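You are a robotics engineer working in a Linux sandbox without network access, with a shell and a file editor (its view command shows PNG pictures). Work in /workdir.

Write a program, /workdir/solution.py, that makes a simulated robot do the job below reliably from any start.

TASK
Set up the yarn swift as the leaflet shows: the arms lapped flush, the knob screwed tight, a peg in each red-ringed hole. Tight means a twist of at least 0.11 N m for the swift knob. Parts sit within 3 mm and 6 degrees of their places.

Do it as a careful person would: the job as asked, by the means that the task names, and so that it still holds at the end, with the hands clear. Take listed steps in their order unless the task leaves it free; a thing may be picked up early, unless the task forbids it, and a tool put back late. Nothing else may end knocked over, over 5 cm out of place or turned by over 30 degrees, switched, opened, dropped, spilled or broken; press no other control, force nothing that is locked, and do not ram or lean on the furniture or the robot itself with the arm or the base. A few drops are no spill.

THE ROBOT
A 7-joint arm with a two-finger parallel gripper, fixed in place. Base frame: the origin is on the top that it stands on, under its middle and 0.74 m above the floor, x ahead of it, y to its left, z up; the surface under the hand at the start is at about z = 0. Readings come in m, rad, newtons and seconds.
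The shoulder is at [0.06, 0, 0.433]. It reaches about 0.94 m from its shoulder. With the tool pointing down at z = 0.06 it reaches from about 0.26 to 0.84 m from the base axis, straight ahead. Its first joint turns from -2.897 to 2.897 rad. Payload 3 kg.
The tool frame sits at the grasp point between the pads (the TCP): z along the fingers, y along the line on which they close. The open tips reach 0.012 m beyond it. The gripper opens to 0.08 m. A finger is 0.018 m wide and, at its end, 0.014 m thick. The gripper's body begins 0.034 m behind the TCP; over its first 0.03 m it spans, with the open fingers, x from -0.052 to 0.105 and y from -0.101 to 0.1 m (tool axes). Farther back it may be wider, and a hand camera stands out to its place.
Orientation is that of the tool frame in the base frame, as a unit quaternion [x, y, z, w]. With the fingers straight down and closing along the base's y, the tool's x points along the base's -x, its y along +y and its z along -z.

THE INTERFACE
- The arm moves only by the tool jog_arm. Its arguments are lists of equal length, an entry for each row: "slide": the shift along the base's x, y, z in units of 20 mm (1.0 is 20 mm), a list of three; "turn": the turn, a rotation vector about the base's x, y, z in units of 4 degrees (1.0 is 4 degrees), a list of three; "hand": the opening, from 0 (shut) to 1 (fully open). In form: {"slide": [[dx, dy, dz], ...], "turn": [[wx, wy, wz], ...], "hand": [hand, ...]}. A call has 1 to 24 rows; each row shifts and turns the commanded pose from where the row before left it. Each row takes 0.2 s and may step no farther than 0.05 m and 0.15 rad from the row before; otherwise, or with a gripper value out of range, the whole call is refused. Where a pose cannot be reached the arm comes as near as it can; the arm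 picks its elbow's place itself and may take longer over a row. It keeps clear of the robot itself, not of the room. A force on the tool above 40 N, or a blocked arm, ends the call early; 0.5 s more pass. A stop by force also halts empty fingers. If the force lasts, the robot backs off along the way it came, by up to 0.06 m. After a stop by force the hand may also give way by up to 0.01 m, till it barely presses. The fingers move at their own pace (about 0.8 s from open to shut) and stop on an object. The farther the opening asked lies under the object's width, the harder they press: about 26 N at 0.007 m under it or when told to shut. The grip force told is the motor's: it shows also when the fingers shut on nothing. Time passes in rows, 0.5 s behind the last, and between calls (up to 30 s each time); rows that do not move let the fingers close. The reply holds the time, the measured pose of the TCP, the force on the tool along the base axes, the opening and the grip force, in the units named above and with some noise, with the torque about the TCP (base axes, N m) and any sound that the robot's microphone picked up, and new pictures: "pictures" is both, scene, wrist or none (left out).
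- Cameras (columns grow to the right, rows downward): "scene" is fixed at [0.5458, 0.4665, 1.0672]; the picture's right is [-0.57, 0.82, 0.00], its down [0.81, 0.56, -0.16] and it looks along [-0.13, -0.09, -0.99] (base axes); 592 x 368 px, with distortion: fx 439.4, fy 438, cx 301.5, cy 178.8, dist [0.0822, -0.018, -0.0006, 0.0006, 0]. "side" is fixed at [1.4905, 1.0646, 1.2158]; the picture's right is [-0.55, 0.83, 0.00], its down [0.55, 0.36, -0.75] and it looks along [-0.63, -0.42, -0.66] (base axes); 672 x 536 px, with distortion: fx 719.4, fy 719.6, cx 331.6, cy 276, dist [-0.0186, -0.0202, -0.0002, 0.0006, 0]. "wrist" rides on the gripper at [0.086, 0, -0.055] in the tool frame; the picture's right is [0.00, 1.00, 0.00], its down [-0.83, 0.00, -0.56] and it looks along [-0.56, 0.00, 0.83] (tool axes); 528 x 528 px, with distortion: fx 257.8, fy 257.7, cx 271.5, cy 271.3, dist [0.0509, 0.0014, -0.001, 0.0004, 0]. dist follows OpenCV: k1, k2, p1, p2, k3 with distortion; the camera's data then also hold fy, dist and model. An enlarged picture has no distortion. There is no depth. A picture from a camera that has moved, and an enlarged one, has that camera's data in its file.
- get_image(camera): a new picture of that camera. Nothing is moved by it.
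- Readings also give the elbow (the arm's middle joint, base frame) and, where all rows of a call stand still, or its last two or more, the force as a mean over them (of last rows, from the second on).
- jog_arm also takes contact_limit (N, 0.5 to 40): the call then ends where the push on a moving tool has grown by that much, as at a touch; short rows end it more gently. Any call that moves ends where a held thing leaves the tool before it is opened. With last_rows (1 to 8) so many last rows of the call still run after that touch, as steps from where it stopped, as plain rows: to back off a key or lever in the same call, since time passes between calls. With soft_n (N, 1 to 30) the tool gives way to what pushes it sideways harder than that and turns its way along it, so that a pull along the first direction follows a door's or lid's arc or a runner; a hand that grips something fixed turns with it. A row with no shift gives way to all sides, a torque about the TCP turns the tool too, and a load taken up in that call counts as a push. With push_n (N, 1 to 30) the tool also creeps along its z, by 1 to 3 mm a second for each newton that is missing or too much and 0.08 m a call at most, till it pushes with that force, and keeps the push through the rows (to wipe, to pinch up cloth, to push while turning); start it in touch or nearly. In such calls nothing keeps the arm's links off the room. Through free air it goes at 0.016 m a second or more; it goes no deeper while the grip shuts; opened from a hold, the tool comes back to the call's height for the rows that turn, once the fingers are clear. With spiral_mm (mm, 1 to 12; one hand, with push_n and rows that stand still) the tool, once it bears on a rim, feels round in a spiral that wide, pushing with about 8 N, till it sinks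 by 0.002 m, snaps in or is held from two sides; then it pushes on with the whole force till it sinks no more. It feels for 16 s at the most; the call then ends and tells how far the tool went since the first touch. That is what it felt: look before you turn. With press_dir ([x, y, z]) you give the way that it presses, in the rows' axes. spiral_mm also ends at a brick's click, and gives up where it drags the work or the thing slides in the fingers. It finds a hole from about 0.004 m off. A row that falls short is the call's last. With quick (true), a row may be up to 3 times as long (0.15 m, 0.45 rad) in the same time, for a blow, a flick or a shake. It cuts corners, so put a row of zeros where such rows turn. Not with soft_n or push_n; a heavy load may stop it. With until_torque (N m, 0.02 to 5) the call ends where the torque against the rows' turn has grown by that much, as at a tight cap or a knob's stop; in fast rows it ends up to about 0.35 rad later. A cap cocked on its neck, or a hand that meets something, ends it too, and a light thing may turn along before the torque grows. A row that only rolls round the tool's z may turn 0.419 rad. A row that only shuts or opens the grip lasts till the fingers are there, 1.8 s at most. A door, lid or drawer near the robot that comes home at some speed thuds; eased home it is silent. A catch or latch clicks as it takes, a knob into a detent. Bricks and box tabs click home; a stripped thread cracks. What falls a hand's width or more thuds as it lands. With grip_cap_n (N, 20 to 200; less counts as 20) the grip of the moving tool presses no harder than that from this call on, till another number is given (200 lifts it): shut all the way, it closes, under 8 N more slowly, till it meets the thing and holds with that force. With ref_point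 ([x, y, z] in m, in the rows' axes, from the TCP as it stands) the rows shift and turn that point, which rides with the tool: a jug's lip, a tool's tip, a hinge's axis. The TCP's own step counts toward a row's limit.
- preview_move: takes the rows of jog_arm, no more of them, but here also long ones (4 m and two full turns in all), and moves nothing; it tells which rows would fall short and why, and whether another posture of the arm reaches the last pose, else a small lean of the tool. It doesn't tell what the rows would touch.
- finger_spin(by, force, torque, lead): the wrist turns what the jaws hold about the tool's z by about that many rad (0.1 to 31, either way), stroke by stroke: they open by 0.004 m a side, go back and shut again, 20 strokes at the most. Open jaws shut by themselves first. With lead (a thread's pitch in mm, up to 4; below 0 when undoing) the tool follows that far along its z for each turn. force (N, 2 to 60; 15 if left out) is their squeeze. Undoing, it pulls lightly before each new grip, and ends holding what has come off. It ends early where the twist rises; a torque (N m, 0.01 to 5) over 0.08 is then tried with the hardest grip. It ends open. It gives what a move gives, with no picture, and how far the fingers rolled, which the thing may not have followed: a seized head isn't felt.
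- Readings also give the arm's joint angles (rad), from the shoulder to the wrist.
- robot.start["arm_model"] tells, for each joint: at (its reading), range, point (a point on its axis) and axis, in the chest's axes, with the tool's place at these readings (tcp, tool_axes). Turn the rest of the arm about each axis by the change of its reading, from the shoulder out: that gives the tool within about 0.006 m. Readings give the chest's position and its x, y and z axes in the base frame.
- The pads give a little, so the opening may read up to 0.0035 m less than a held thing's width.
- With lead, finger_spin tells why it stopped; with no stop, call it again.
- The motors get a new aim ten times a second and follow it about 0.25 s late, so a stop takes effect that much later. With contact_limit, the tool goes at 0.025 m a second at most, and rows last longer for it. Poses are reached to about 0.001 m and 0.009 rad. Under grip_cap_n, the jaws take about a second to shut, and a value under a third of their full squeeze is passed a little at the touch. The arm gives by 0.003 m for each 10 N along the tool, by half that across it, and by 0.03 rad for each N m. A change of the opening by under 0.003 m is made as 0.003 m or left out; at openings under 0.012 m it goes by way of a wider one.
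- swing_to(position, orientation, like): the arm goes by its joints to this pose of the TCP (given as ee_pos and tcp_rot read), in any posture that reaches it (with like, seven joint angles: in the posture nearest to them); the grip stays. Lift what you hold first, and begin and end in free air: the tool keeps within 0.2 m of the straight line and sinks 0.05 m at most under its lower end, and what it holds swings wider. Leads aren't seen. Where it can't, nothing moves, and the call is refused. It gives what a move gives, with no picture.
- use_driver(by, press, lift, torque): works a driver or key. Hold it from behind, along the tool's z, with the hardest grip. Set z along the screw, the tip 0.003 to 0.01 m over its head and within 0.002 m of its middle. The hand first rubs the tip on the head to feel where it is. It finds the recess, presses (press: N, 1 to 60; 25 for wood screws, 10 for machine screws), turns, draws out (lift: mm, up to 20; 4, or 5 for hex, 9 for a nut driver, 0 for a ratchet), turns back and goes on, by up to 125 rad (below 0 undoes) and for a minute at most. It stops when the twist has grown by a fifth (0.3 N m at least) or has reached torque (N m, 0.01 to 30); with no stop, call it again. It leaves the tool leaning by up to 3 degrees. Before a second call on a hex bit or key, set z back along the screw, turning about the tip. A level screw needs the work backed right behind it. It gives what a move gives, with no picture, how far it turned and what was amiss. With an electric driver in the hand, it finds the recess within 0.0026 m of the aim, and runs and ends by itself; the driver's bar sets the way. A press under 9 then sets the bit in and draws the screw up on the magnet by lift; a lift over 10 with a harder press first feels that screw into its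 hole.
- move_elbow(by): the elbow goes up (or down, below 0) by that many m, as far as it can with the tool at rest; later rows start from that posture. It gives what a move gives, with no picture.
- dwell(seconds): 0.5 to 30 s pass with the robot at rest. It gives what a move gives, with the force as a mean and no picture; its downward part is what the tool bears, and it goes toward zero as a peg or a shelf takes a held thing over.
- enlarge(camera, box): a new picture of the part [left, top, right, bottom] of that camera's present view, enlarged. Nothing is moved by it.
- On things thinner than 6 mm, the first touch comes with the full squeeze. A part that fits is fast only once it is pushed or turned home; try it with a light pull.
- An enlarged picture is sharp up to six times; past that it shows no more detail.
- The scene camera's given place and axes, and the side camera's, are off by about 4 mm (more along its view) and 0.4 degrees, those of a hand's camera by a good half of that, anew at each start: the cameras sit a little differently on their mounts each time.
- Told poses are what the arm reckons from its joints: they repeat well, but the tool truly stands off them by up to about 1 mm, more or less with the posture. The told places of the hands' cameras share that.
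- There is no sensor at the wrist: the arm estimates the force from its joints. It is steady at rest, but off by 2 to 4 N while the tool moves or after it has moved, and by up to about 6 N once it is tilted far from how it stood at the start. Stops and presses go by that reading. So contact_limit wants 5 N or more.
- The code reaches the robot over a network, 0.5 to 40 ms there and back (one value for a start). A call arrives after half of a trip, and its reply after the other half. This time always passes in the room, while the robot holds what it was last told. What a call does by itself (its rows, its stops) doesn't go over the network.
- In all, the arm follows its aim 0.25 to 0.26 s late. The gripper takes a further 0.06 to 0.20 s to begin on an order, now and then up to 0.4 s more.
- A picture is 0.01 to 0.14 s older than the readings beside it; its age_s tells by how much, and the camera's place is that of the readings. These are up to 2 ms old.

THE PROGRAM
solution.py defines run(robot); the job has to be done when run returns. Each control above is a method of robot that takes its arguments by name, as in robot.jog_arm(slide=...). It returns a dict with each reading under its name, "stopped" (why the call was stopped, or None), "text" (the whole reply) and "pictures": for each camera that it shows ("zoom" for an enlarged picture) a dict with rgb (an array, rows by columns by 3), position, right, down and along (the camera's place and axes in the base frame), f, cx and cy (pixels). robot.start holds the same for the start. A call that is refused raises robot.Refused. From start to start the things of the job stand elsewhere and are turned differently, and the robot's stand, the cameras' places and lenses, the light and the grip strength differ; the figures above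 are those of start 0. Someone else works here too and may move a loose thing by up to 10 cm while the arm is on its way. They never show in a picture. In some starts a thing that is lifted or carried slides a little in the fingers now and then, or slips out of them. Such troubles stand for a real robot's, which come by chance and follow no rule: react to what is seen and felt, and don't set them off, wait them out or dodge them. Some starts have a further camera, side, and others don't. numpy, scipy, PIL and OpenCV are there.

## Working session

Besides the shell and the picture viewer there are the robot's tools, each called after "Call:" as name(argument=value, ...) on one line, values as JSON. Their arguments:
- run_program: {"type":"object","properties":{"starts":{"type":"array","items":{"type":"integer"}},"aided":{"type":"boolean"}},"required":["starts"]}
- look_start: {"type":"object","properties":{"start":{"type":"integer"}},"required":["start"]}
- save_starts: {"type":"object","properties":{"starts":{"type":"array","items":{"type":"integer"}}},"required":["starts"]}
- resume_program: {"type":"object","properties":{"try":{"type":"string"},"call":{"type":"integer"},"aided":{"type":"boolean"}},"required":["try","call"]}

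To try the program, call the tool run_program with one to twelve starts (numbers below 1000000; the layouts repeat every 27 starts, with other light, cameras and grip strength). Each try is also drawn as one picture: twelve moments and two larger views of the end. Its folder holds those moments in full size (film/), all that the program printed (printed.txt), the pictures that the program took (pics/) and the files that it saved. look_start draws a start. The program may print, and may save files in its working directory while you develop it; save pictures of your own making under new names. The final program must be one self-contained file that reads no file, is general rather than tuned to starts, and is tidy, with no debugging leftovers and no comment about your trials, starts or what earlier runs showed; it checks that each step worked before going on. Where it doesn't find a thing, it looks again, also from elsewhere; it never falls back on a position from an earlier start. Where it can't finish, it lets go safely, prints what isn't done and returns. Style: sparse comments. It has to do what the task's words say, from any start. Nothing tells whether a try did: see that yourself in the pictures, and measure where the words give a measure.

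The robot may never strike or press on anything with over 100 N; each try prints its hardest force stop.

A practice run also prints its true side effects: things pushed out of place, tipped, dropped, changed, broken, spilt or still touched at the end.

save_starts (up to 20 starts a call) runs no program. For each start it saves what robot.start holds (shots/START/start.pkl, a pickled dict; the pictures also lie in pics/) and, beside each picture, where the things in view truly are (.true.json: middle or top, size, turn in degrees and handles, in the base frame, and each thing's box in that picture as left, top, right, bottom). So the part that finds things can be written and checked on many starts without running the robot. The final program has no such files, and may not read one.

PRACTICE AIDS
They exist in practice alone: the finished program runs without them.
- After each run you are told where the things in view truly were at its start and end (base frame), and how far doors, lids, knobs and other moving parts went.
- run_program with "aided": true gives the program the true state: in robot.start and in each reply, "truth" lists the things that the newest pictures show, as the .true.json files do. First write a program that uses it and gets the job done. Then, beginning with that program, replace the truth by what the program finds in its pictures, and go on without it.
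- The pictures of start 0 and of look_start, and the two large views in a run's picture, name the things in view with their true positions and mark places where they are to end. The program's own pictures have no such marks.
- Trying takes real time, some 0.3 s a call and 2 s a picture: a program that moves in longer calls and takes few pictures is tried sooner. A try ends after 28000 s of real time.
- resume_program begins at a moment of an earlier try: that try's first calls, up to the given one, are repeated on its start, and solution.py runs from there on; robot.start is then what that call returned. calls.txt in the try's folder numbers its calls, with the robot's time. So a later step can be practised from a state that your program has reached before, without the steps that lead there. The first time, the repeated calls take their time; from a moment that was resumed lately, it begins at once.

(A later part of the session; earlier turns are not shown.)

Call:
run_program(starts=[11,21,34,1,0,12,15,16,17,38,30,48], aided=true)

```text
start 11: the program ran to its end; ended at 826 s after 478 calls; force stops 0; side effects: none; picture: runs/028_start11/film.png
truly, at the start (base frame, m): swift foot middle [0.364, -0.175, 0.041], turned 112.0 degrees; thrust ring middle [0.67, 0.014, 0.005], turned 3.0 degrees; swift arm middle [0.144, -0.276, 0.009], turned -38.0 degrees; swift arm middle [0.255, -0.273, 0.009], turned 133.0 degrees; yarn peg middle [0.631, 0.136, 0.057], turned 45.0 degrees; yarn peg middle [0.663, 0.168, 0.057], turned 45.0 degrees; yarn peg middle [0.695, 0.2, 0.057], turned 45.0 degrees; yarn peg middle [0.726, 0.232, 0.057], turned 45.0 degrees; swift knob middle [0.816, 0.115, 0.014], turned 17.0 degrees
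truly, at the end (base frame, m): swift foot middle [0.364, -0.175, 0.041], turned 112.0 degrees; thrust ring middle [0.363, -0.175, 0.045], turned 15.0 degrees; swift arm middle [0.363, -0.175, 0.058], turned -45.0 degrees; swift arm middle [0.363, -0.175, 0.058], turned 45.0 degrees; yarn peg middle [0.462, -0.274, 0.1], turned -37.0 degrees; yarn peg middle [0.264, -0.076, 0.1], turned 158.0 degrees; yarn peg middle [0.463, -0.076, 0.1], turned 40.0 degrees; yarn peg middle [0.264, -0.274, 0.1], turned 40.0 degrees; swift knob middle [0.364, -0.175, 0.082], turned 13.0 degrees

start 21: the program ran to its end; ended at 790 s after 460 calls; force stops 0; side effects: none; picture: runs/028_start21/film.png
truly, at the start (base frame, m): swift foot middle [0.469, -0.064, 0.041], turned -78.0 degrees; thrust ring middle [0.385, 0.188, 0.005], turned 23.0 degrees; swift arm middle [0.654, -0.19, 0.009], turned 33.0 degrees; swift arm middle [0.747, -0.37, 0.009], turned -141.0 degrees; yarn peg middle [0.359, 0.065, 0.057], turned 135.0 degrees; yarn peg middle [0.327, 0.097, 0.057], turned 135.0 degrees; yarn peg middle [0.295, 0.129, 0.057], turned 135.0 degrees; yarn peg middle [0.263, 0.161, 0.057], turned 135.0 degrees; swift knob middle [0.273, -0.031, 0.014], turned -99.0 degrees
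truly, at the end (base frame, m): swift foot middle [0.562, -0.053, 0.041], turned -81.0 degrees; thrust ring middle [0.562, -0.053, 0.045], turned -20.0 degrees; swift arm middle [0.561, -0.053, 0.058], turned 26.0 degrees; swift arm middle [0.561, -0.053, 0.058], turned -64.0 degrees; yarn peg middle [0.435, -0.115, 0.1], turned 33.0 degrees; yarn peg middle [0.687, 0.009, 0.1], turned -169.0 degrees; yarn peg middle [0.623, -0.178, 0.1], turned 101.0 degrees; yarn peg middle [0.499, 0.073, 0.1], turned 71.0 degrees; swift knob middle [0.562, -0.053, 0.082], turned -113.0 degrees

start 34: the program ran to its end; ended at 656 s after 362 calls; force stops 0; side effects: none; picture: runs/028_start34/film.png
truly, at the start (base frame, m): swift foot middle [0.549, 0.216, 0.041], turned -46.0 degrees; thrust ring middle [0.034, 0.403, 0.005], turned -154.0 degrees; swift arm middle [0.525, 0.443, 0.009], turned -166.0 degrees; swift arm middle [0.819, 0.275, 0.009], turned -97.0 degrees; yarn peg middle [0.207, 0.3, 0.057], turned -180.0 degrees; yarn peg middle [0.162, 0.3, 0.057], turned -180.0 degrees; yarn peg middle [0.117, 0.3, 0.057], turned -180.0 degrees; yarn peg middle [0.072, 0.3, 0.057], turned -180.0 degrees; swift knob middle [0.368, 0.282, 0.014], turned -160.0 degrees; lantern cane middle [-0.12, 0.417, 0.047], turned -180.0 degrees; lantern cane middle [-0.12, 0.455, 0.047], turned -180.0 degrees; lantern cane middle [-0.12, 0.379, 0.047], turned -180.0 degrees; lantern cane middle [-0.12, 0.341, 0.047], turned -180.0 degrees; lantern cane middle [-0.12, 0.303, 0.047], turned -180.0 degrees; lantern cane middle [-0.12, 0.265, 0.047], turned -180.0 degrees; knurled nut middle [-0.21, 0.28, 0.009], turned -180.0 degrees
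truly, at the end (base frame, m): swift foot middle [0.549, 0.216, 0.041], turned -46.0 degrees; thrust ring middle [0.549, 0.216, 0.045], turned -163.0 degrees; swift arm middle [0.549, 0.216, 0.058], turned 38.0 degrees; swift arm middle [0.549, 0.215, 0.058], turned -53.0 degrees; yarn peg middle [0.438, 0.13, 0.1], turned 39.0 degrees; yarn peg middle [0.66, 0.301, 0.1], turned -172.0 degrees; yarn peg middle [0.635, 0.104, 0.1], turned -94.0 degrees; yarn peg middle [0.464, 0.327, 0.1], turned -160.0 degrees; swift knob middle [0.549, 0.216, 0.082], turned -149.0 degrees

start 1: the program ran to its end; ended at 603 s after 302 calls; force stops 8, the hardest at 40 N; side effects: none; picture: runs/028_start1/film.png
truly, at the start (base frame, m): swift foot middle [0.563, 0.069, 0.041], turned -87.0 degrees; thrust ring middle [0.653, 0.329, 0.005], turned 136.0 degrees; swift arm middle [0.346, -0.088, 0.009], turned 123.0 degrees; swift arm middle [0.265, -0.192, 0.009], turned 147.0 degrees; yarn peg middle [0.631, 0.207, 0.057], turned 45.0 degrees; yarn peg middle [0.663, 0.239, 0.057], turned 45.0 degrees; yarn peg middle [0.695, 0.271, 0.057], turned 45.0 degrees; yarn peg middle [0.726, 0.303, 0.057], turned 45.0 degrees; swift knob middle [0.717, 0.17, 0.014], turned 177.0 degrees
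truly, at the end (base frame, m): swift foot middle [0.563, 0.069, 0.041], turned -87.0 degrees; thrust ring middle [0.563, 0.069, 0.045], turned 126.0 degrees; swift arm middle [0.563, 0.069, 0.058], turned 83.0 degrees; swift arm middle [0.285, -0.194, 0.009], turned 147.0 degrees; yarn peg middle [0.631, 0.207, 0.057], turned 45.0 degrees; yarn peg middle [0.663, 0.239, 0.057], turned 45.0 degrees; yarn peg middle [0.695, 0.271, 0.057], turned 45.0 degrees; yarn peg middle [0.726, 0.303, 0.057], turned 45.0 degrees; swift knob middle [0.717, 0.17, 0.014], turned 177.0 degrees; leaflet middle [0.294, 0.321, 0.133], turned 46.0 degrees
Trouble('a step failed again and again')

start 0: the program ran to its end; ended at 631 s after 346 calls; force stops 0; side effects: none; picture: runs/028_start0/film.png
truly, at the start (base frame, m): swift foot middle [0.271, 0.42, 0.041], turned -177.0 degrees; thrust ring middle [0.298, 0.211, 0.005], turned 130.0 degrees; swift arm middle [0.558, 0.277, 0.009], turned 110.0 degrees; swift arm middle [0.714, 0.339, 0.009], turned -76.0 degrees; yarn peg middle [0.207, 0.3, 0.057], turned -180.0 degrees; yarn peg middle [0.162, 0.3, 0.057], turned -180.0 degrees; yarn peg middle [0.117, 0.3, 0.057], turned -180.0 degrees; yarn peg middle [0.072, 0.3, 0.057], turned -180.0 degrees; swift knob middle [0.075, 0.481, 0.014], turned 54.0 degrees; lantern cane middle [-0.12, 0.417, 0.047], turned -180.0 degrees; lantern cane middle [-0.12, 0.379, 0.047], turned -180.0 degrees; lantern cane middle [-0.12, 0.455, 0.047], turned -180.0 degrees; lantern cane middle [-0.12, 0.341, 0.047], turned -180.0 degrees; lantern cane middle [-0.12, 0.303, 0.047], turned -180.0 degrees; lantern cane middle [-0.12, 0.265, 0.047], turned -180.0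 degrees
truly, at the end (base frame, m): swift foot middle [0.271, 0.42, 0.041], turned -177.0 degrees; thrust ring middle [0.271, 0.42, 0.045], turned 155.0 degrees; swift arm middle [0.272, 0.42, 0.058], turned 14.0 degrees; swift arm middle [0.271, 0.42, 0.058], turned -76.0 degrees; yarn peg middle [0.136, 0.385, 0.1], turned -178.0 degrees; yarn peg middle [0.407, 0.454, 0.1], turned -135.0 degrees; yarn peg middle [0.306, 0.284, 0.1], turned 62.0 degrees; yarn peg middle [0.236, 0.555, 0.1], turned -165.0 degrees; swift knob middle [0.271, 0.42, 0.082], turned 19.0 degrees

start 12: the program ran to its end; ended at 634 s after 353 calls; force stops 0; side effects: none; picture: runs/028_start12/film.png
truly, at the start (base frame, m): swift foot middle [0.597, -0.101, 0.041], turned 39.0 degrees; thrust ring middle [0.472, 0.121, 0.005], turned 31.0 degrees; swift arm middle [0.387, -0.144, 0.009], turned 112.0 degrees; swift arm middle [0.227, -0.277, 0.009], turned 149.0 degrees; yarn peg middle [0.631, 0.136, 0.057], turned 45.0 degrees; yarn peg middle [0.663, 0.168, 0.057], turned 45.0 degrees; yarn peg middle [0.695, 0.2, 0.057], turned 45.0 degrees; yarn peg middle [0.727, 0.232, 0.057], turned 45.0 degrees; swift knob middle [0.776, 0.096, 0.014], turned -151.0 degrees; leaflet middle [0.309, 0.248, 0.133], turned 56.0 degrees; potted geranium middle [0.113, 0.537, 0.11], turned -45.0 degrees
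truly, at the end (base frame, m): swift foot middle [0.597, -0.102, 0.041], turned 39.0 degrees; thrust ring middle [0.596, -0.102, 0.045], turned 21.0 degrees; swift arm middle [0.596, -0.102, 0.058], turned 120.0 degrees; swift arm middle [0.597, -0.102, 0.058], turned -150.0 degrees; yarn peg middle [0.665, -0.224, 0.1], turned 124.0 degrees; yarn peg middle [0.527, 0.019, 0.1], turned 114.0 degrees; yarn peg middle [0.718, -0.033, 0.1], turned 24.0 degrees; yarn peg middle [0.475, -0.171, 0.1], turned 45.0 degrees; swift knob middle [0.597, -0.102, 0.082], turned -148.0 degrees

start 15: the program ran to its end; ended at 719 s after 397 calls; force stops 0; side effects: none; picture: runs/028_start15/film.png
truly, at the start (base frame, m): swift foot middle [0.392, 0.361, 0.041], turned -127.0 degrees; thrust ring middle [0.242, 0.419, 0.005], turned 38.0 degrees; swift arm middle [0.644, 0.345, 0.009], turned 109.0 degrees; swift arm middle [0.803, 0.275, 0.009], turned -77.0 degrees; yarn peg middle [0.207, 0.3, 0.057], turned -180.0 degrees; yarn peg middle [0.162, 0.3, 0.057], turned -180.0 degrees; yarn peg middle [0.117, 0.3, 0.057], turned -180.0 degrees; yarn peg middle [0.072, 0.3, 0.057], turned -180.0 degrees; swift knob middle [0.112, 0.382, 0.014], turned -92.0 degrees; lantern cane middle [-0.12, 0.379, 0.047], turned -180.0 degrees; lantern cane middle [-0.12, 0.417, 0.047], turned -180.0 degrees; lantern cane middle [-0.12, 0.341, 0.047], turned -180.0 degrees; lantern cane middle [-0.12, 0.455, 0.047], turned -180.0 degrees; lantern cane middle [-0.12, 0.303, 0.047], turned -180.0 degrees; lantern cane middle [-0.12, 0.265, 0.047], turned -180.0 degrees; knurled nut middle [-0.21, 0.28, 0.009], turned -180.0 degrees
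truly, at the end (base frame, m): swift foot middle [0.392, 0.361, 0.041], turned -127.0 degrees; thrust ring middle [0.392, 0.361, 0.045], turned 38.0 degrees; swift arm middle [0.393, 0.361, 0.058], turned 53.0 degrees; swift arm middle [0.392, 0.361, 0.058], turned -37.0 degrees; yarn peg middle [0.307, 0.25, 0.1], turned -126.0 degrees; yarn peg middle [0.478, 0.472, 0.1], turned -158.0 degrees; yarn peg middle [0.504, 0.276, 0.1], turned 98.0 degrees; yarn peg middle [0.281, 0.446, 0.1], turned -146.0 degrees; swift knob middle [0.392, 0.361, 0.082], turned -140.0 degrees

start 16: the program ran to its end; ended at 744 s after 425 calls; force stops 0; side effects: none; picture: runs/028_start16/film.png
truly, at the start (base frame, m): swift foot middle [0.538, -0.082, 0.041], turned -157.0 degrees; thrust ring middle [0.51, 0.091, 0.005], turned 142.0 degrees; swift arm middle [0.739, -0.226, 0.009], turned -152.0 degrees; swift arm middle [0.774, -0.386, 0.009], turned -129.0 degrees; yarn peg middle [0.43, 0.065, 0.057], turned 135.0 degrees; yarn peg middle [0.398, 0.097, 0.057], turned 135.0 degrees; yarn peg middle [0.366, 0.129, 0.057], turned 135.0 degrees; yarn peg middle [0.334, 0.161, 0.057], turned 135.0 degrees; swift knob middle [0.371, -0.014, 0.014], turned 42.0 degrees; leaflet middle [0.378, -0.318, 0.133], turned 140.0 degrees
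truly, at the end (base frame, m): swift foot middle [0.593, -0.098, 0.041], turned -168.0 degrees; thrust ring middle [0.594, -0.098, 0.045], turned 121.0 degrees; swift arm middle [0.593, -0.097, 0.058], turned 176.0 degrees; swift arm middle [0.593, -0.097, 0.058], turned -93.0 degrees; yarn peg middle [0.453, -0.088, 0.1], turned 169.0 degrees; yarn peg middle [0.733, -0.106, 0.1], turned 170.0 degrees; yarn peg middle [0.584, -0.237, 0.1], turned 80.0 degrees; yarn peg middle [0.602, 0.043, 0.1], turned 111.0 degrees; swift knob middle [0.593, -0.098, 0.082], turned 40.0 degrees

start 17: the program ran to its end; ended at 198 s after 163 calls; force stops 0; side effects: none; picture: runs/028_start17/film.png
truly, at the start (base frame, m): 
truly, at the end (base frame, m): 
Trouble('the ring is nowhere to be seen')

start 38: the program ran to its end; ended at 291 s after 208 calls; force stops 0; side effects: none; picture: runs/028_start38/film.png
truly, at the start (base frame, m): swift foot middle [0.364, -0.175, 0.041], turned 112.0 degrees; thrust ring middle [0.67, 0.014, 0.005], turned 3.0 degrees; swift arm middle [0.144, -0.276, 0.009], turned -38.0 degrees; swift arm middle [0.255, -0.273, 0.009], turned 133.0 degrees; yarn peg middle [0.631, 0.136, 0.057], turned 45.0 degrees; yarn peg middle [0.663, 0.168, 0.057], turned 45.0 degrees; yarn peg middle [0.695, 0.2, 0.057], turned 45.0 degrees; yarn peg middle [0.726, 0.232, 0.057], turned 45.0 degrees; swift knob middle [0.816, 0.115, 0.014], turned 17.0 degrees; leaflet middle [0.333, 0.276, 0.133], turned 54.0 degrees; lantern cane middle [0.838, 0.393, 0.047], turned 45.0 degrees; lantern cane middle [0.865, 0.366, 0.047], turned 45.0 degrees
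truly, at the end (base frame, m): swift foot middle [0.364, -0.175, 0.041], turned 112.0 degrees; thrust ring middle [0.364, -0.174, 0.045], turned -6.0 degrees; swift arm middle [0.364, -0.175, 0.058], turned -45.0 degrees; swift arm middle [0.364, -0.175, 0.058], turned -135.0 degrees; yarn peg middle [0.631, 0.136, 0.057], turned 45.0 degrees; yarn peg middle [0.663, 0.168, 0.057], turned 45.0 degrees; yarn peg middle [0.695, 0.2, 0.057], turned 45.0 degrees; yarn peg middle [0.726, 0.232, 0.057], turned 45.0 degrees; swift knob middle [0.179, -0.131, 0.014], turned 163.0 degrees
Trouble('the knob does not come down tight')

start 30: the program ran to its end; ended at 537 s after 292 calls; force stops 8, the hardest at 40 N; side effects: none; picture: runs/028_start30/film.png
truly, at the start (base frame, m): swift foot middle [0.484, 0.024, 0.041], turned 153.0 degrees; thrust ring middle [0.696, 0.033, 0.005], turned -50.0 degrees; swift arm middle [0.36, -0.183, 0.009], turned -31.0 degrees; swift arm middle [0.225, -0.25, 0.009], turned 140.0 degrees; yarn peg middle [0.631, 0.136, 0.057], turned 45.0 degrees; yarn peg middle [0.663, 0.168, 0.057], turned 45.0 degrees; yarn peg middle [0.695, 0.2, 0.057], turned 45.0 degrees; yarn peg middle [0.726, 0.232, 0.057], turned 45.0 degrees; swift knob middle [0.689, -0.063, 0.014], turned 159.0 degrees; leaflet middle [0.323, 0.266, 0.133], turned 56.0 degrees; potted geranium middle [0.113, 0.537, 0.11], turned -45.0 degrees
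truly, at the end (base frame, m): 
Trouble('a step failed again and again')

start 48: the program ran to its end; ended at 671 s after 370 calls; force stops 0; side effects: none; picture: runs/028_start48/film.png
truly, at the start (base frame, m): swift foot middle [0.469, -0.064, 0.041], turned -78.0 degrees; thrust ring middle [0.385, 0.188, 0.005], turned 23.0 degrees; swift arm middle [0.654, -0.19, 0.009], turned 33.0 degrees; swift arm middle [0.747, -0.37, 0.009], turned -141.0 degrees; yarn peg middle [0.359, 0.065, 0.057], turned 135.0 degrees; yarn peg middle [0.327, 0.097, 0.057], turned 135.0 degrees; yarn peg middle [0.295, 0.129, 0.057], turned 135.0 degrees; yarn peg middle [0.263, 0.161, 0.057], turned 135.0 degrees; swift knob middle [0.273, -0.031, 0.014], turned -99.0 degrees; leaflet middle [0.357, -0.354, 0.133], turned 128.0 degrees
truly, at the end (base frame, m): swift foot middle [0.469, -0.064, 0.041], turned -81.0 degrees; thrust ring middle [0.47, -0.064, 0.045], turned -18.0 degrees; swift arm middle [0.469, -0.064, 0.058], turned 21.0 degrees; swift arm middle [0.469, -0.064, 0.058], turned -69.0 degrees; yarn peg middle [0.338, -0.115, 0.1], turned 166.0 degrees; yarn peg middle [0.599, -0.013, 0.1], turned -173.0 degrees; yarn peg middle [0.52, -0.194, 0.1], turned 96.0 degrees; yarn peg middle [0.418, 0.067, 0.1], turned 66.0 degrees; swift knob middle [0.469, -0.064, 0.082], turned -105.0 degrees
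```

```bash
cd /workdir/dev; python3 st.py 028
```

```text
028_start0 |ring#47 inspect(lower arm)#78 |lower arm#86 |upper arm#125 |knob#168 |peg 4#204 |peg 3#237 |peg 2#272 |peg 1#307 calls 346 t 631.4 cpu 73
028_start1 |ring#48 inspect(lower arm)#81 |lower arm#89 |upper arm#125 inspect(upper arm)#125 spin_cross()#133 drag(upper arm)#133 Trying again: the arm was stopped: stopped in row 4: the force on the tool passed its limit at 40 N (the readings are from after the stop); the commanded pose is now the measured one find_swift()#144 |upper arm#153 inspect(upper arm)#153 spin_cross()#162 drag(upper arm)#162 Trying again: the arm was stopped: stopped in row 8: the force on the tool passed its limit at 40 N (the readings are from after the stop); the commanded pose is now the measured one find_swift()#167 |upper arm#176 inspect(upper arm)#176 spin_cross()#185 drag(upper arm)#185 Trying again: the arm was stopped: stopped in row 7: the force on the tool passed its limit at 40 N (the readings are from after the stop); the commanded pose is now the measured one find_swift()#190 |upper arm#199 inspect(upper a
028_start11 |ring#49 DROP#64[0.6691, 0.0143, 0.057] Trying again: a part slipped out of the fingers look_again(ring)#67 find(ring)#67 find_swift()#80 |ring#87 inspect(lower arm)#119 |lower arm#127 |upper arm#169 DROP#185[0.2782, -0.2981, 0.077] Trying again: a part slipped out of the fingers look_again(upper arm)#188 find(upper arm)#188 find_swift()#202 |upper arm#209 put_down()#235 |upper arm#246 |knob#292 |peg 1#333 |peg 2#369 |peg 3#403 |peg 4#438 calls 478 t 826.1 cpu 92
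028_start12 |ring#51 inspect(lower arm)#83 |lower arm#91 |upper arm#130 |knob#174 |peg 1#209 |peg 2#244 |peg 3#278 |peg 4#313 calls 353 t 633.9 cpu 75
028_start15 find(rack)#47 |ring#54 inspect(lower arm)#86 |lower arm#94 |upper arm#134 inspect(upper arm)#134 spin_cross()#143 drag(upper arm)#143 inspect(upper arm)#153 |knob#202 |peg 4#243 |peg 3#280 |peg 2#314 SLID#339[-1. -0.1 76.5;-1.7] wipe_off(peg 2)#349 |peg 1#357 calls 397 t 719.2 cpu 90
028_start16 MOVED(swift foot)#18 find(foot)#42 |ring#83 inspect(lower arm)#118 |lower arm#125 |upper arm#165 inspect(upper arm)#165 spin_cross()#173 drag(upper arm)#173 inspect(upper arm)#184 |knob#233 |peg 1#266 no-measure_cross#289 find_swift()#289 |peg 2#314 |peg 3#348 |peg 4#385 calls 425 t 743.5 cpu 96
028_start17 find(ring)#7 no-identify#45 no-identify#66 no-identify#109 no-identify#132 Trouble: the ring is nowhere to be seen Not done: the ring is nowhere to be seen. Not fitted: ring, lower arm, upper arm, knob, peg 1, peg 2, peg 3, peg 4. calls 163 t 197.6 cpu 10
028_start21 find(rack)#8 MOVED(swift foot)#18 MOVED(swift foot)#19 find(foot)#42 |ring#84 inspect(lower arm)#122 |lower arm#129 |upper arm#171 DROP#189[0.7215, -0.3907, 0.0687] Trying again: a part slipped out of the fingers look_again(upper arm)#192 find(upper arm)#192 find_swift()#209 |upper arm#217 |knob#261 |peg 1#300 no-measure_cross#326 find_swift()#326 |peg 2#352 |peg 3#385 |peg 4#421 calls 460 t 790.5 cpu 85
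028_start30 |ring#41 inspect(lower arm)#71 |lower arm#79 |upper arm#117 inspect(upper arm)#117 spin_cross()#127 drag(upper arm)#127 Trying again: the arm was stopped: stopped in row 6: the force on the tool passed its limit at 40 N (the readings are from after the stop); the commanded pose is now the measured one find_swift()#132 |upper arm#141 inspect(upper arm)#141 spin_cross()#151 drag(upper arm)#151 Trying again: the arm was stopped: stopped in row 5: the force on the tool passed its limit at 40 N (the readings are from after the stop); the commanded pose is now the measured one find_swift()#157 |upper arm#166 inspect(upper arm)#166 spin_cross()#176 drag(upper arm)#176 Trying again: the arm was stopped: stopped in row 5: the force on the tool passed its limit at 40 N (the readings are from after the stop); the commanded pose is now the measured one find_swift()#182 |upper arm#192 inspect(upper a
028_start34 |ring#47 inspect(lower arm)#79 |lower arm#86 |upper arm#131 |knob#175 |peg 4#210 |peg 3#245 |peg 2#282 |peg 1#321 calls 362 t 655.8 cpu 76
028_start38 |ring#45 inspect(lower arm)#76 |lower arm#84 |upper arm#127 |knob#167 SLID#192[-8.2 0.2 27.6;-0.8] Trouble: the knob does not come down tight Not done: the knob does not come down tight. Not fitted: knob, peg 1, peg 2, peg 3, peg 4. calls 208 t 291.4 cpu 43
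028_start48 |ring#48 inspect(lower arm)#80 |lower arm#88 |upper arm#128 |knob#182 |peg 1#220 |peg 2#254 |peg 3#289 |peg 4#323 SLID#347[-8.2 0.1 74.9;0.8] wipe_off(peg 4)#358 calls 370 t 670.7 cpu 75
```

```bash
cd /workdir/dev; ls; wc -l src/*.py; cat src/a_head.py src/b_parts.py src/c_view.py
```

```text
build.py
c1.py
c2.py
c3.py
d1.py
d2.py
data.py
dbg.py
dims.py
e1.py
e2.py
e3.py
e4.py
e5.py
e6.py
e7.py
e8.py
harvest.py
lib0.py
logsheet.py
m1.py
m2.py
m3.py
m4.py
m5.py
m6.py
m7.py
m8.py
meas.py
montage.py
p.py
pv.py
q.py
rp.py
sheet.py
snap.py
src
src_v1
st.py
sub.py
t1.py
t2.py
t3.py
t4.py
t5.py
t6.py
truth.py
view
vis0.py
x1.py
x_flip.py
x_hand.py
x_peg.py
   79 src/a_head.py
  131 src/b_parts.py
  228 src/c_view.py
  135 src/d_body.py
  139 src/e_hand.py
  176 src/f_bench.py
  376 src/g_scout.py
  416 src/h_job.py
 1680 total
"""Sets up the yarn swift: thrust ring, two lapped arms, knob and four pegs on the foot."""
from contextlib import suppress
from copy import copy
from itertools import product

import cv2
import numpy as np
from scipy.ndimage import maximum_filter1d
from scipy.spatial import Delaunay, cKDTree
from scipy.spatial.transform import Rotation

UP = np.array([0.0, 0.0, 1.0])
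FLAT = np.array([1.0, 1.0, 0.0])
SHOULDER = np.array([0.06, 0.0, 0.433])


class Trouble(Exception):
    """A step that could not be done."""


class Mishap(Trouble):
    """A knock, a drop or a move that fell short; the step can be tried again."""


# ---------------------------------------------------------------- geometry

def turn(vector):
    return Rotation.from_rotvec(vector).as_matrix()


def heading(angle):
    return np.array([np.cos(angle), np.sin(angle), 0.0])


def bearing(vector):
    return np.arctan2(vector[..., 1], vector[..., 0])


def wrap(angle, period=2 * np.pi):
    return (angle + period / 2) % period - period / 2


def length(vector):
    return np.linalg.norm(vector, axis=-1)


def ramp(x, zero, one):
    return np.clip((x - zero) / (one - zero), 0, 1)


class Frame:
    """A rigid placement; calling it carries points into the parent's axes."""

    def __init__(self, p=(0, 0, 0), R=np.eye(3)):
        self.p, self.R = np.array(p, float), np.array(R, float)

    def __call__(self, points):
        return np.asarray(points) @ self.R.T + self.p

    def __matmul__(self, other):
        return Frame(self(other.p), self.R @ other.R)

    def inverse(self):
        return Frame(-self.p @ self.R, self.R.T)


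def upright(p, yaw=0.0):
    return Frame(p, turn(UP * yaw))


def lathe(*profile, at=0.0):
    angles = np.arange(48) * np.pi / 24
    return np.array([(at + r * np.cos(a), r * np.sin(a), z) for r, z in profile for a in angles])


def block(xs, ys, zs, pitch=np.inf):
    spans = [np.linspace(a, b, max(2, int(np.ceil(abs(b - a) / pitch)) + 1)) for a, b in (xs, ys, zs)]
    return np.array(list(product(*spans)))


# ---------------------------------------------------------------- the kit

class Shape:
    """Convex pieces, each with its colour: solids make the outline, marks lie on top or under it."""

    def __init__(self, solids, marks=(), under=()):
        self.solids, self.marks, self.under = list(solids), list(marks), list(under)


class Pattern:
    """Spots that must (1), should (0.5) or must not (-1) show a colour, and the turns to try."""

    def __init__(self, terms, period=0.0, turns=1):
        self.terms, self.yaws = terms, np.arange(turns) * period / turns


def circle(radius, z, at=0.0, every=4):
    return lathe((radius, z), at=at)[::every]


def grid(xs, ys, zs):
    return np.array(list(product(xs, ys, zs)), float)


def arm_marks(notch_up, hub_only):
    marks = [(None, lathe((0.0056, 0.009 if notch_up else 0.018)))]
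    if notch_up:
        marks += [(None, block((x, x), (-0.012, 0.012), (0.018, 0.018))) for x in (-NOTCH, NOTCH)]
    if not hub_only:
        marks += [('red', lathe((0.0119, 0.0186), at=x)) for x in (-PEG_RADIUS, PEG_RADIUS)]
        marks += [(None, lathe((0.0043, 0.018), at=x)) for x in (-0.17, -0.11, 0.11, 0.17)]
    return marks


def arm_shape(notch_up, hub_only=False):
    width, face = (-0.0149, 0.0149), 0.009 if notch_up else 0.018
    solids = [('wood', block((-0.19, -NOTCH), width, (0, 0.018), 0.02)),
              ('wood', block((NOTCH, 0.19), width, (0, 0.018), 0.02)),
              ('wood', block((-NOTCH, NOTCH), width, (face - 0.009, face)))]
    return Shape([] if hub_only else solids, arm_marks(notch_up, hub_only),
                 [(colour, OVERTURNED(points)) for colour, points in arm_marks(not notch_up, hub_only)])


def board(xs, heights):
    """Points on the leaning leaflet, from the middle of its lower edge."""
    return np.array([(x, 0.585 * z, z) for x in xs for z in heights])


PEG_RADIUS, NOTCH, LEAFLET_TOP = 0.14, 0.0154, 0.265
RING_SEAT, ARM_SEAT, CROSS_TOP, KNOB_SEAT, THREAD_START, SPINDLE_TOP = 0.040, 0.049, 0.067, 0.068, 0.0753, 0.082
TENON, RACK_SEAT = 0.015, 0.009
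RACK_SLOTS = (-0.0675, -0.0225, 0.0225, 0.0675)
THREAD_PITCH_MM, KNOB_TORQUE = 1.25, 0.2
OVERTURNED = Frame((0, 0, 0.018), turn([np.pi, 0, 0]))

FOOT = Shape([('wood', lathe((0.0702, 0.0084), (0.0699, 0.018), (0.0674, 0.0208))),
              ('wood', lathe((0.022, 0.03), (0.022, RING_SEAT)))])
RING = Shape([('brass', lathe((0.019, 0), (0.02, 0.001), (0.02, 0.008), (0.019, 0.009)))],
             [(None, lathe((0.0056, 0.009)))])
KNOB = Shape([('red', lathe((0.011, 0.005), (0.017, 0.0078), (0.017, 0.0223), (0.016, 0.0252), (0.0148, 0.0263))),
              ('red', lathe((0.0112, 0), (0.0112, 0.008)))],
             under=[(None, lathe((0.0045, 0)))])
PEG = Shape([('bluish', lathe((0.008, TENON), (0.008, 0.076))),
             (None, lathe((0.0055, 0.0822), (0.009, 0.0873), (0.009, 0.0926), (0.0081, 0.094), (0.0031, 0.0974))),
             (None, lathe((0.0028, 0), (0.004, 0.001), (0.004, TENON)))])
SEATED_PEG = Shape(PEG.solids[:2])
LEAFLET = Shape([('paper', board((-0.21, 0.21), (0, LEAFLET_TOP)))])

FOOT_PATTERN = Pattern([('dark wood', 1, np.vstack([circle(r, 0.024, every=3) for r in (0.035, 0.05, 0.06)])),
                        ('dark wood', -1, circle(0.08, 0.014, every=2)),
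                        ('table', 0.5, circle(0.088, 0.01, every=2))])
RING_PATTERN = Pattern([('brass', 1, circle(0.015, 0.009)), ('brass', -1, circle(0.027, 0.005))])
KNOB_PATTERN = Pattern([('red', 1, circle(0.011, 0.018)), ('red', 1, circle(0.002, 0.018, every=12)),
                        ('red', -1, circle(0.03, 0.014)), ('table', 0.5, circle(0.034, 0.014))])
STRAY_KNOB_PATTERN = Pattern([('red', 1, circle(0.009, 0.018)), ('red', -1, circle(0.03, 0.014))])
STRAY_PEG_PATTERN = Pattern([('blue', 1, grid(np.linspace(-0.036, 0.036, 7), [0], [0.009])),
                             ('blue', -1, grid([-0.03, 0, 0.03], [-0.018, 0.018], [0.009])),
                             ('blue', -0.3, grid([-0.058, 0.058], [0], [0.009]))], np.pi, 48)
STRAY_ARM_PATTERN = Pattern([('wood', 1, grid(np.linspace(-0.182, 0.182, 12), [0], [0.018])),
                             ('dark wood', -1, grid([-0.09, -0.05, 0.05, 0.09], [0], [0.018])),
                             ('wood', -1, grid(np.linspace(-0.18, 0.18, 7), [-0.03, 0.03], [0.012])),
                             ('wood', -0.2, grid([-0.205, 0.205], [0], [0.012]))], np.pi, 120)
ARM_PATTERN = Pattern([('wood', 1, grid([-0.182, -0.09, -0.06, -0.03, 0.03, 0.06, 0.09, 0.182], [-0.008, 0.008], [0.018])),
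                       ('dark wood', -1, grid([-0.09, -0.05, 0.05, 0.09], [0], [0.018])),
                       ('reddish', 1, np.vstack([circle(0.008, 0.018, x, 8) for x in (-PEG_RADIUS, PEG_RADIUS)])),
                       ('table', 1, grid(np.linspace(-0.18, 0.18, 7), [-0.028, 0.028], [0.009]))], np.pi, 120)
RACK_PATTERN = Pattern([('blue', 1, grid(RACK_SLOTS, [0], [0.035, 0.055, 0.075, 0.097])),
                        ('table', -1, grid(np.linspace(-0.09, 0.09, 7), [-0.01, 0.01], [0.024]))], np.pi, 60)
LEAFLET_PATTERN = Pattern([('paper', 1, board(np.linspace(-0.195, 0.195, 9), [0.015, 0.07, 0.13, 0.19, 0.25])),
                           ('bare', -1, board(np.linspace(-0.195, 0.195, 9), [0.015, 0.07, 0.13, 0.19, 0.25])),
                           ('paper', -1, np.vstack([board([-0.23, 0.23], [0.015, 0.07, 0.13, 0.19, 0.25]),
                                                    board(np.linspace(-0.195, 0.195, 5), [0.285])])),
                           ('bare', 1, grid(np.linspace(-0.195, 0.195, 9), [-0.018], [0]))], 2 * np.pi, 120)


class Kind:
    """A part's looks and bulk, and the pitches at which it can lie on the table.

    It is gripped across `width`, at the height `middle`; an arm `offset` from its hub.
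    """

    def __init__(self, shape, patterns, bulk, width=0.0, middle=0.0, pitches=(0,), offset=0.0):
        self.shape, self.patterns, self.bulk, self.pitches = shape, patterns, bulk, np.array(pitches)
        self.width, self.middle, self.offset, self.opening = width, UP * middle, offset, width + 0.019
        self.box = np.array([bulk.min(0), bulk.max(0)])
        self.centre, self.radius = self.box.mean(0), np.ptp(self.box, axis=0).max() / 2

    def lay(self, point, axes):
        """The frame in which the part, turned so, rests on a point with its centre above it."""
        lowest = ((self.bulk - self.centre) @ axes[2]).min()
        return Frame(point - axes @ self.centre - UP * lowest, axes)


ARM_BULK = block((-0.19, 0.19), (-0.015, 0.015), (0, 0.018), 0.018)
PEG_BULK = lathe((0.004, 0), *[(0.0088, z) for z in (0.015, 0.035, 0.055, 0.075, 0.093)], (0.003, 0.097))[::6]
LEAFLET_BULK = np.vstack([board(np.linspace(-0.21, 0.21, 18), np.linspace(0, LEAFLET_TOP, 12)),
                          block((-0.21, 0.21), (0.193, 0.193), (0, 0.2), 0.05)])
ARMS, PEGS = ('lower arm', 'upper arm'), ('peg 1', 'peg 2', 'peg 3', 'peg 4')
HUBS = {name: arm_shape(name == ARMS[0], hub_only=True) for name in ARMS}
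KINDS = {
    'foot': Kind(FOOT, [FOOT_PATTERN], lathe((0.07, 0.02), (0.046, 0.021), (0.022, RING_SEAT), (0.005, 0.06),
                                             (0.005, SPINDLE_TOP))[::2]),
    'rack': Kind(None, [RACK_PATTERN], block((-0.1, 0.1), (-0.018, 0.018), (0.01, 0.024), 0.015)),
    'ring': Kind(RING, [RING_PATTERN], lathe((0.02, 0), (0.02, 0.009))[::4], 0.04, 0.0045),
    'knob': Kind(KNOB, [KNOB_PATTERN, STRAY_KNOB_PATTERN], lathe((0.011, 0), (0.017, 0.008), (0.017, 0.0265))[::4],
                 0.034, 0.015, (0, np.pi / 2, -np.pi / 2, np.pi)),
    **{name: Kind(arm_shape(name == ARMS[0]), [ARM_PATTERN, STRAY_ARM_PATTERN], ARM_BULK, 0.03, 0.009, (0, np.pi), 0.033)
       for name in ARMS},
    **dict.fromkeys(PEGS, Kind(PEG, [STRAY_PEG_PATTERN], PEG_BULK, 0.016, 0.064, (np.pi / 2, -np.pi / 2))),
}

# ---------------------------------------------------------------- pictures

def chroma(rgb):
    log = np.log(cv2.GaussianBlur(rgb.astype(np.float32), (0, 0), 0.8) + 6)
    return np.dstack([log[..., 0] - log[..., 1], log[..., 1] - log[..., 2], log.mean(2)])


def table_tone(tones):
    """The commonest cool, bright colour among these samples."""
    tones = tones[tones[:, 2] > 3.9]
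    bins = np.arange(-0.6, 0.6, 0.02)
    count = cv2.GaussianBlur(np.histogram2d(tones[:, 0], tones[:, 1], bins)[0], (0, 0), 1.5)
    middles = bins[:-1] + 0.01
    peak = np.unravel_index(np.argmax(count * np.exp(-8 * np.add.outer(middles, middles))), count.shape)
    return np.median(tones[length(tones[:, :2] - middles[list(peak)]) < 0.06], axis=0)


def sample(image, pixels):
    pixels = np.clip(pixels, -9, 9999).astype(np.float32)
    return cv2.remap(image, pixels[..., 0], pixels[..., 1], cv2.INTER_LINEAR)


class View:
    """An undistorted picture with its camera; `seen` is zero where something hides the view."""

    def __init__(self, picture, camera, tone):
        self.camera, self.tone = camera, tone
        self.f = np.array([picture['f'], picture.get('fy', picture['f'])])
        self.c = np.array([picture['cx'], picture['cy']])
        self.rgb = picture['rgb'].astype(np.float32)
        self.seen = np.ones(self.rgb.shape[:2], np.float32)
        if picture.get('dist') is not None:
            lens = np.array([[self.f[0], 0, self.c[0]], [0, self.f[1], self.c[1]], [0, 0, 1]])
            self.rgb, self.seen = (cv2.undistort(image, lens, np.array(picture['dist']))
                                   for image in (self.rgb, self.seen))
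        self.whole = cv2.erode(np.float32(self.seen > 0.99), np.ones((5, 5)), borderValue=0)
        self.seen = self.whole.copy()
        self.colours = {}

    def project(self, points, shift=Frame()):
        local = (self.camera @ shift).inverse()(points)
        return local[..., :2] / np.maximum(local[..., 2:], 1e-3) * self.f + self.c

    def depth(self, points):
        return (points - self.camera.p) @ self.camera.R[:, 2]

    def zoom(self, points):
        """Pixels to the metre at these points."""
        return self.f[0] / max(np.median(self.depth(points)), 0.05)

    def hull(self, points):
        """The corners of the outline of a convex body, in order."""
        points = points[self.depth(points) > 0.012]
        if len(points) < 3:
            return points[:0]
        return points[cv2.convexHull(np.float32(self.project(points)), returnPoints=False)[:, 0]]

    def cover(self, points):
        mask = np.zeros(self.seen.shape, np.float32)
        corners = self.hull(points)
        if len(corners):
            cv2.fillConvexPoly(mask, np.int32(np.round(self.project(corners))), 1.0)
        return mask

    def hide(self, points, rim=4):
        self.seen = self.seen * (1 - cv2.dilate(self.cover(points), np.ones((2 * rim + 1,) * 2)))

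    def colour(self, name):
        """How far each pixel belongs to a material, from 0 to 1."""
        if not self.colours:
            red, yellow, bright = cv2.split(np.float32(chroma(self.rgb) - self.tone))
            strength, hue = np.hypot(red, yellow), np.degrees(np.arctan2(yellow, red))
            warm = ramp(strength, 0.12, 0.24) * ramp(hue, 18, 30) * ramp(hue, 95, 80)
            brass = ramp(yellow, 0.25, 0.4) * ramp(hue, 55, 62) * ramp(hue, 110, 100)
            self.colours = {
                'table': ramp(strength, 0.16, 0.08) * ramp(bright, -1.3, -1.0),
                'bare': ramp(red, 0.06, 0.03) * ramp(strength, 0.16, 0.1) * ramp(bright, -0.8, -0.5),
                'paper': ramp(red, 0.03, 0.06) * ramp(strength, 0.26, 0.18) * ramp(bright, -0.55, -0.3),
                'wood': warm,
                'dark wood': warm * ramp(red, 0.26, 0.34) * ramp(hue, 58, 52),
                'brass': brass,
                'red': ramp(red - abs(yellow) * 1.5, 0.05, 0.25),
                'reddish': ramp(red - yellow, 0.04, 0.16) * ramp(strength, 0.15, 0.3),
                'blue': ramp(-red - yellow, 0.12, 0.28),
                'bluish': ramp(-red - yellow - 0.15 * np.clip(bright, -1, 0), 0.04, 0.24),
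            }
        return self.colours[name]

    def outline(self, shape, frame):
        """Visible points on the outline of a shape: (colour, points in its axes, outward normals)."""
        bodies = [frame(points) for _, points in shape.solids]
        covers = [self.cover(body) for body in bodies] if len(bodies) > 1 else []
        marks = shape.marks if frame.R[:, 2] @ (self.camera.p - frame.p) > 0 else shape.under
        for k, (colour, points) in enumerate(shape.solids + marks):
            corners = self.hull(frame(points))
            if len(corners) < 2:
                continue
            corners = np.vstack([corners, corners[:1]])
            sides = np.diff(self.project(corners), axis=0)
            run = np.r_[0, np.cumsum(length(sides))]
            spots = np.arange(0.5, run[-1], max(np.clip(run[-1] / 60, 2, 6), run[-1] / 3000))
            side = np.searchsorted(run, spots) - 1
            near = 1 / self.depth(corners)
            share = (spots - run[side]) / (run[side + 1] - run[side])
            share = share * near[side + 1] / (share * near[side + 1] + (1 - share) * near[side])
            points = corners[side] + share[:, None] * (corners[side + 1] - corners[side])
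            normals = sides[side, ::-1] * [1, -1] / length(sides[side])[:, None]
            pixels = self.project(points)[None]
            keep = sample(self.seen, pixels)[0] > 0.99
            if k < len(covers):
                others = np.max(covers[:k] + covers[k + 1:], axis=0)
                keep &= sample(others, pixels + 2.5 * normals)[0] < 0.5
            if keep.any():
                yield colour, frame.inverse()(points[keep]), normals[keep]

    def edges(self, points, normals, colour, reach, shift=Frame()):
        """Along each normal, the edge where the colour ends (any edge, without a colour)."""
        pixels, zoom = self.project(points, shift), self.zoom(points)
        reach, deep = np.clip(reach * zoom, 2, 90), int(max(4, 0.0024 * zoom))
        count = int(2 * reach) + 1
        steps = np.arange(-count - deep - 4, count + deep + 5) / 2
        line = pixels[:, None] + steps[:, None] * normals[:, None]
        across = 1.2 * normals[:, None, ::-1] * [1, -1]
        profile = sum(sample(self.rgb, line + k * across) for k in (-1, 0, 1)) / 3
        jump = length(np.roll(profile, 2, 1) - np.roll(profile, -2, 1))[:, 2:-2]
        steps, line = steps[2:-2], line[:, 2:-2]
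        before, after = np.roll(jump, 1, 1), np.roll(jump, -1, 1)
        floor = np.maximum(3 + 2 * np.percentile(jump, 25), 0.25 * maximum_filter1d(jump, 2 * deep + 1))
        score = (jump >= before) * (jump > after) * (jump > floor) * jump / (jump + 20)
        score *= (sample(self.seen, line) > 0.99) * (abs(steps) <= count / 2) * np.exp(-0.5 * (steps / reach) ** 2)
        if colour:
            share = cv2.blur(sample(self.colour(colour), line), (5, 1))
            inside = np.roll(maximum_filter1d(share, deep - 1), deep // 2 + 3, 1)
            outside = np.roll(share, -6, 1)
            score *= (inside > 0.3) * (inside - 0.85 * np.minimum(inside, outside))
        best = np.arange(len(pixels)), np.argmax(score, axis=1)
        bend = np.minimum(before[best] - 2 * jump[best] + after[best], -1e-6)
        offset = steps[best[1]] + 0.25 * np.clip((before[best] - after[best]) / bend, -2, 2)
        return pixels + offset[:, None] * normals, score[best] > 0

    def match(self, shape, frame, within=0.0004):
        """The share of a shape's outline that lies on edges, as a mean over its visible pieces."""
        shares = []
        for colour, points, normals in self.outline(shape, frame):
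            points = frame(points)
            found, good = self.edges(points, normals, colour, 2.5 * within)
            if len(points) >= 8:
                shares.append(np.mean(good & (length(found - self.project(points)) < max(1, within * self.zoom(points)))))
        return np.mean(shares) if shares else 0.0


def fit(views, shape, guess, slack, reach, axes=np.eye(3), camera_slack=np.zeros(6)):
    """Lay a shape's outline on the edges in the views.

    slack is how far it may shift and turn along the axes. Returns its frame, the share of the
    outline that lies on edges, and the shift of the camera that explains the views best.
    """
    scale = np.r_[slack, camera_slack]
    free = np.flatnonzero(scale)

    def placed(state):
        d = state * scale
        return (Frame(guess.p + axes @ d[:3], turn(axes @ d[3:6]) @ guess.R),
                Frame(d[6:9], turn(d[9:])))

    def misses(state):
        frame, shift = placed(state)
        return np.concatenate([((view.project(frame(points), shift) - found) * normals).sum(1) / blur
                               for view, points, normals, found, blur in marks])

    state = np.zeros(12)
    for span in np.geomspace(reach, 0.0005, 7):
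        frame, shift = placed(state)
        marks, shown = [], 0
        for view in views:
            for colour, points, normals in view.outline(shape, frame):
                found, good = view.edges(frame(points), normals, colour, span, shift)
                blur = np.hypot(0.35, 1e-4 * view.zoom(frame(points)))
                marks.append((view, points[good], normals[good], found[good], blur))
                shown += len(points)
        if sum(len(mark[1]) for mark in marks) < 12:
            return guess, 0.0, Frame()
        for _ in range(3):
            miss = misses(state)
            slope = np.column_stack([(misses(state + step) - miss) / 1e-3 for step in np.eye(12)[free] * 1e-3])
            weight = min(1, 40 * len(views) / len(miss)) / (1 + (miss / max(1.5, 1.5 * np.median(abs(miss)))) ** 2) ** 2
            state[free] -= np.linalg.solve(slope.T * weight @ slope + np.eye(len(free)),
                                           slope.T @ (weight * miss) + state[free])
    frame, shift = placed(state)
    return frame, np.sum(abs(misses(state)) < 2.5) / shown, shift


def ground_plan(view, image, middle, count, cell, z=0.0):
    """The image as seen from straight above, on the level z."""
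    axis = np.arange(-count, count + 1) * cell
    points = np.stack(np.meshgrid(axis + middle[0], axis + middle[1], [z], indexing='ij'), -1)[:, :, 0]
    return sample(image * view.seen, view.project(points))


def search(view, pattern, middle, half, cell=0.004):
    """The best places for a pattern within a square, as (score, frame), the best first."""
    rim = int(max(length(points[:, :2]).max() for _, _, points in pattern.terms) / cell) + 2
    count = int(half / cell)
    size, layers = 2 * count + 1, {}
    best, best_yaw = np.full((size, size), -9.0), np.zeros((size, size))
    for yaw in pattern.yaws:
        terms = []
        for colour, weight, points in pattern.terms:
            total = np.zeros((size, size), np.float32)
            for x, y, z in upright((0, 0, 0), yaw)(points):
                key = colour, round(z, 4)
                if key not in layers:
                    layers[key] = ground_plan(view, 2 * view.colour(colour) - 1, middle, count + rim, cell, z)
                i, j = rim + round(x / cell), rim + round(y / cell)
                total += layers[key][i:i + size, j:j + size]
            terms.append(total * (weight / len(points)) + 1 - abs(weight))
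        score = 0.7 * np.min(terms, axis=0) + 0.3 * np.mean(terms, axis=0)
        best_yaw[score > best] = yaw
        best = np.maximum(best, score)
    ranking = best + 0.1 * cv2.blur(best, (3, 3))
    places = []
    for _ in range(4):
        i, j = np.unravel_index(np.argmax(ranking), ranking.shape)
        places.append((best[i, j], upright(middle * FLAT + np.array([i - count, j - count, 0]) * cell, best_yaw[i, j])))
        cv2.circle(ranking, (int(j), int(i)), int(max(0.04 / cell, rim / 4)), -9.0, -1)
    return places
```

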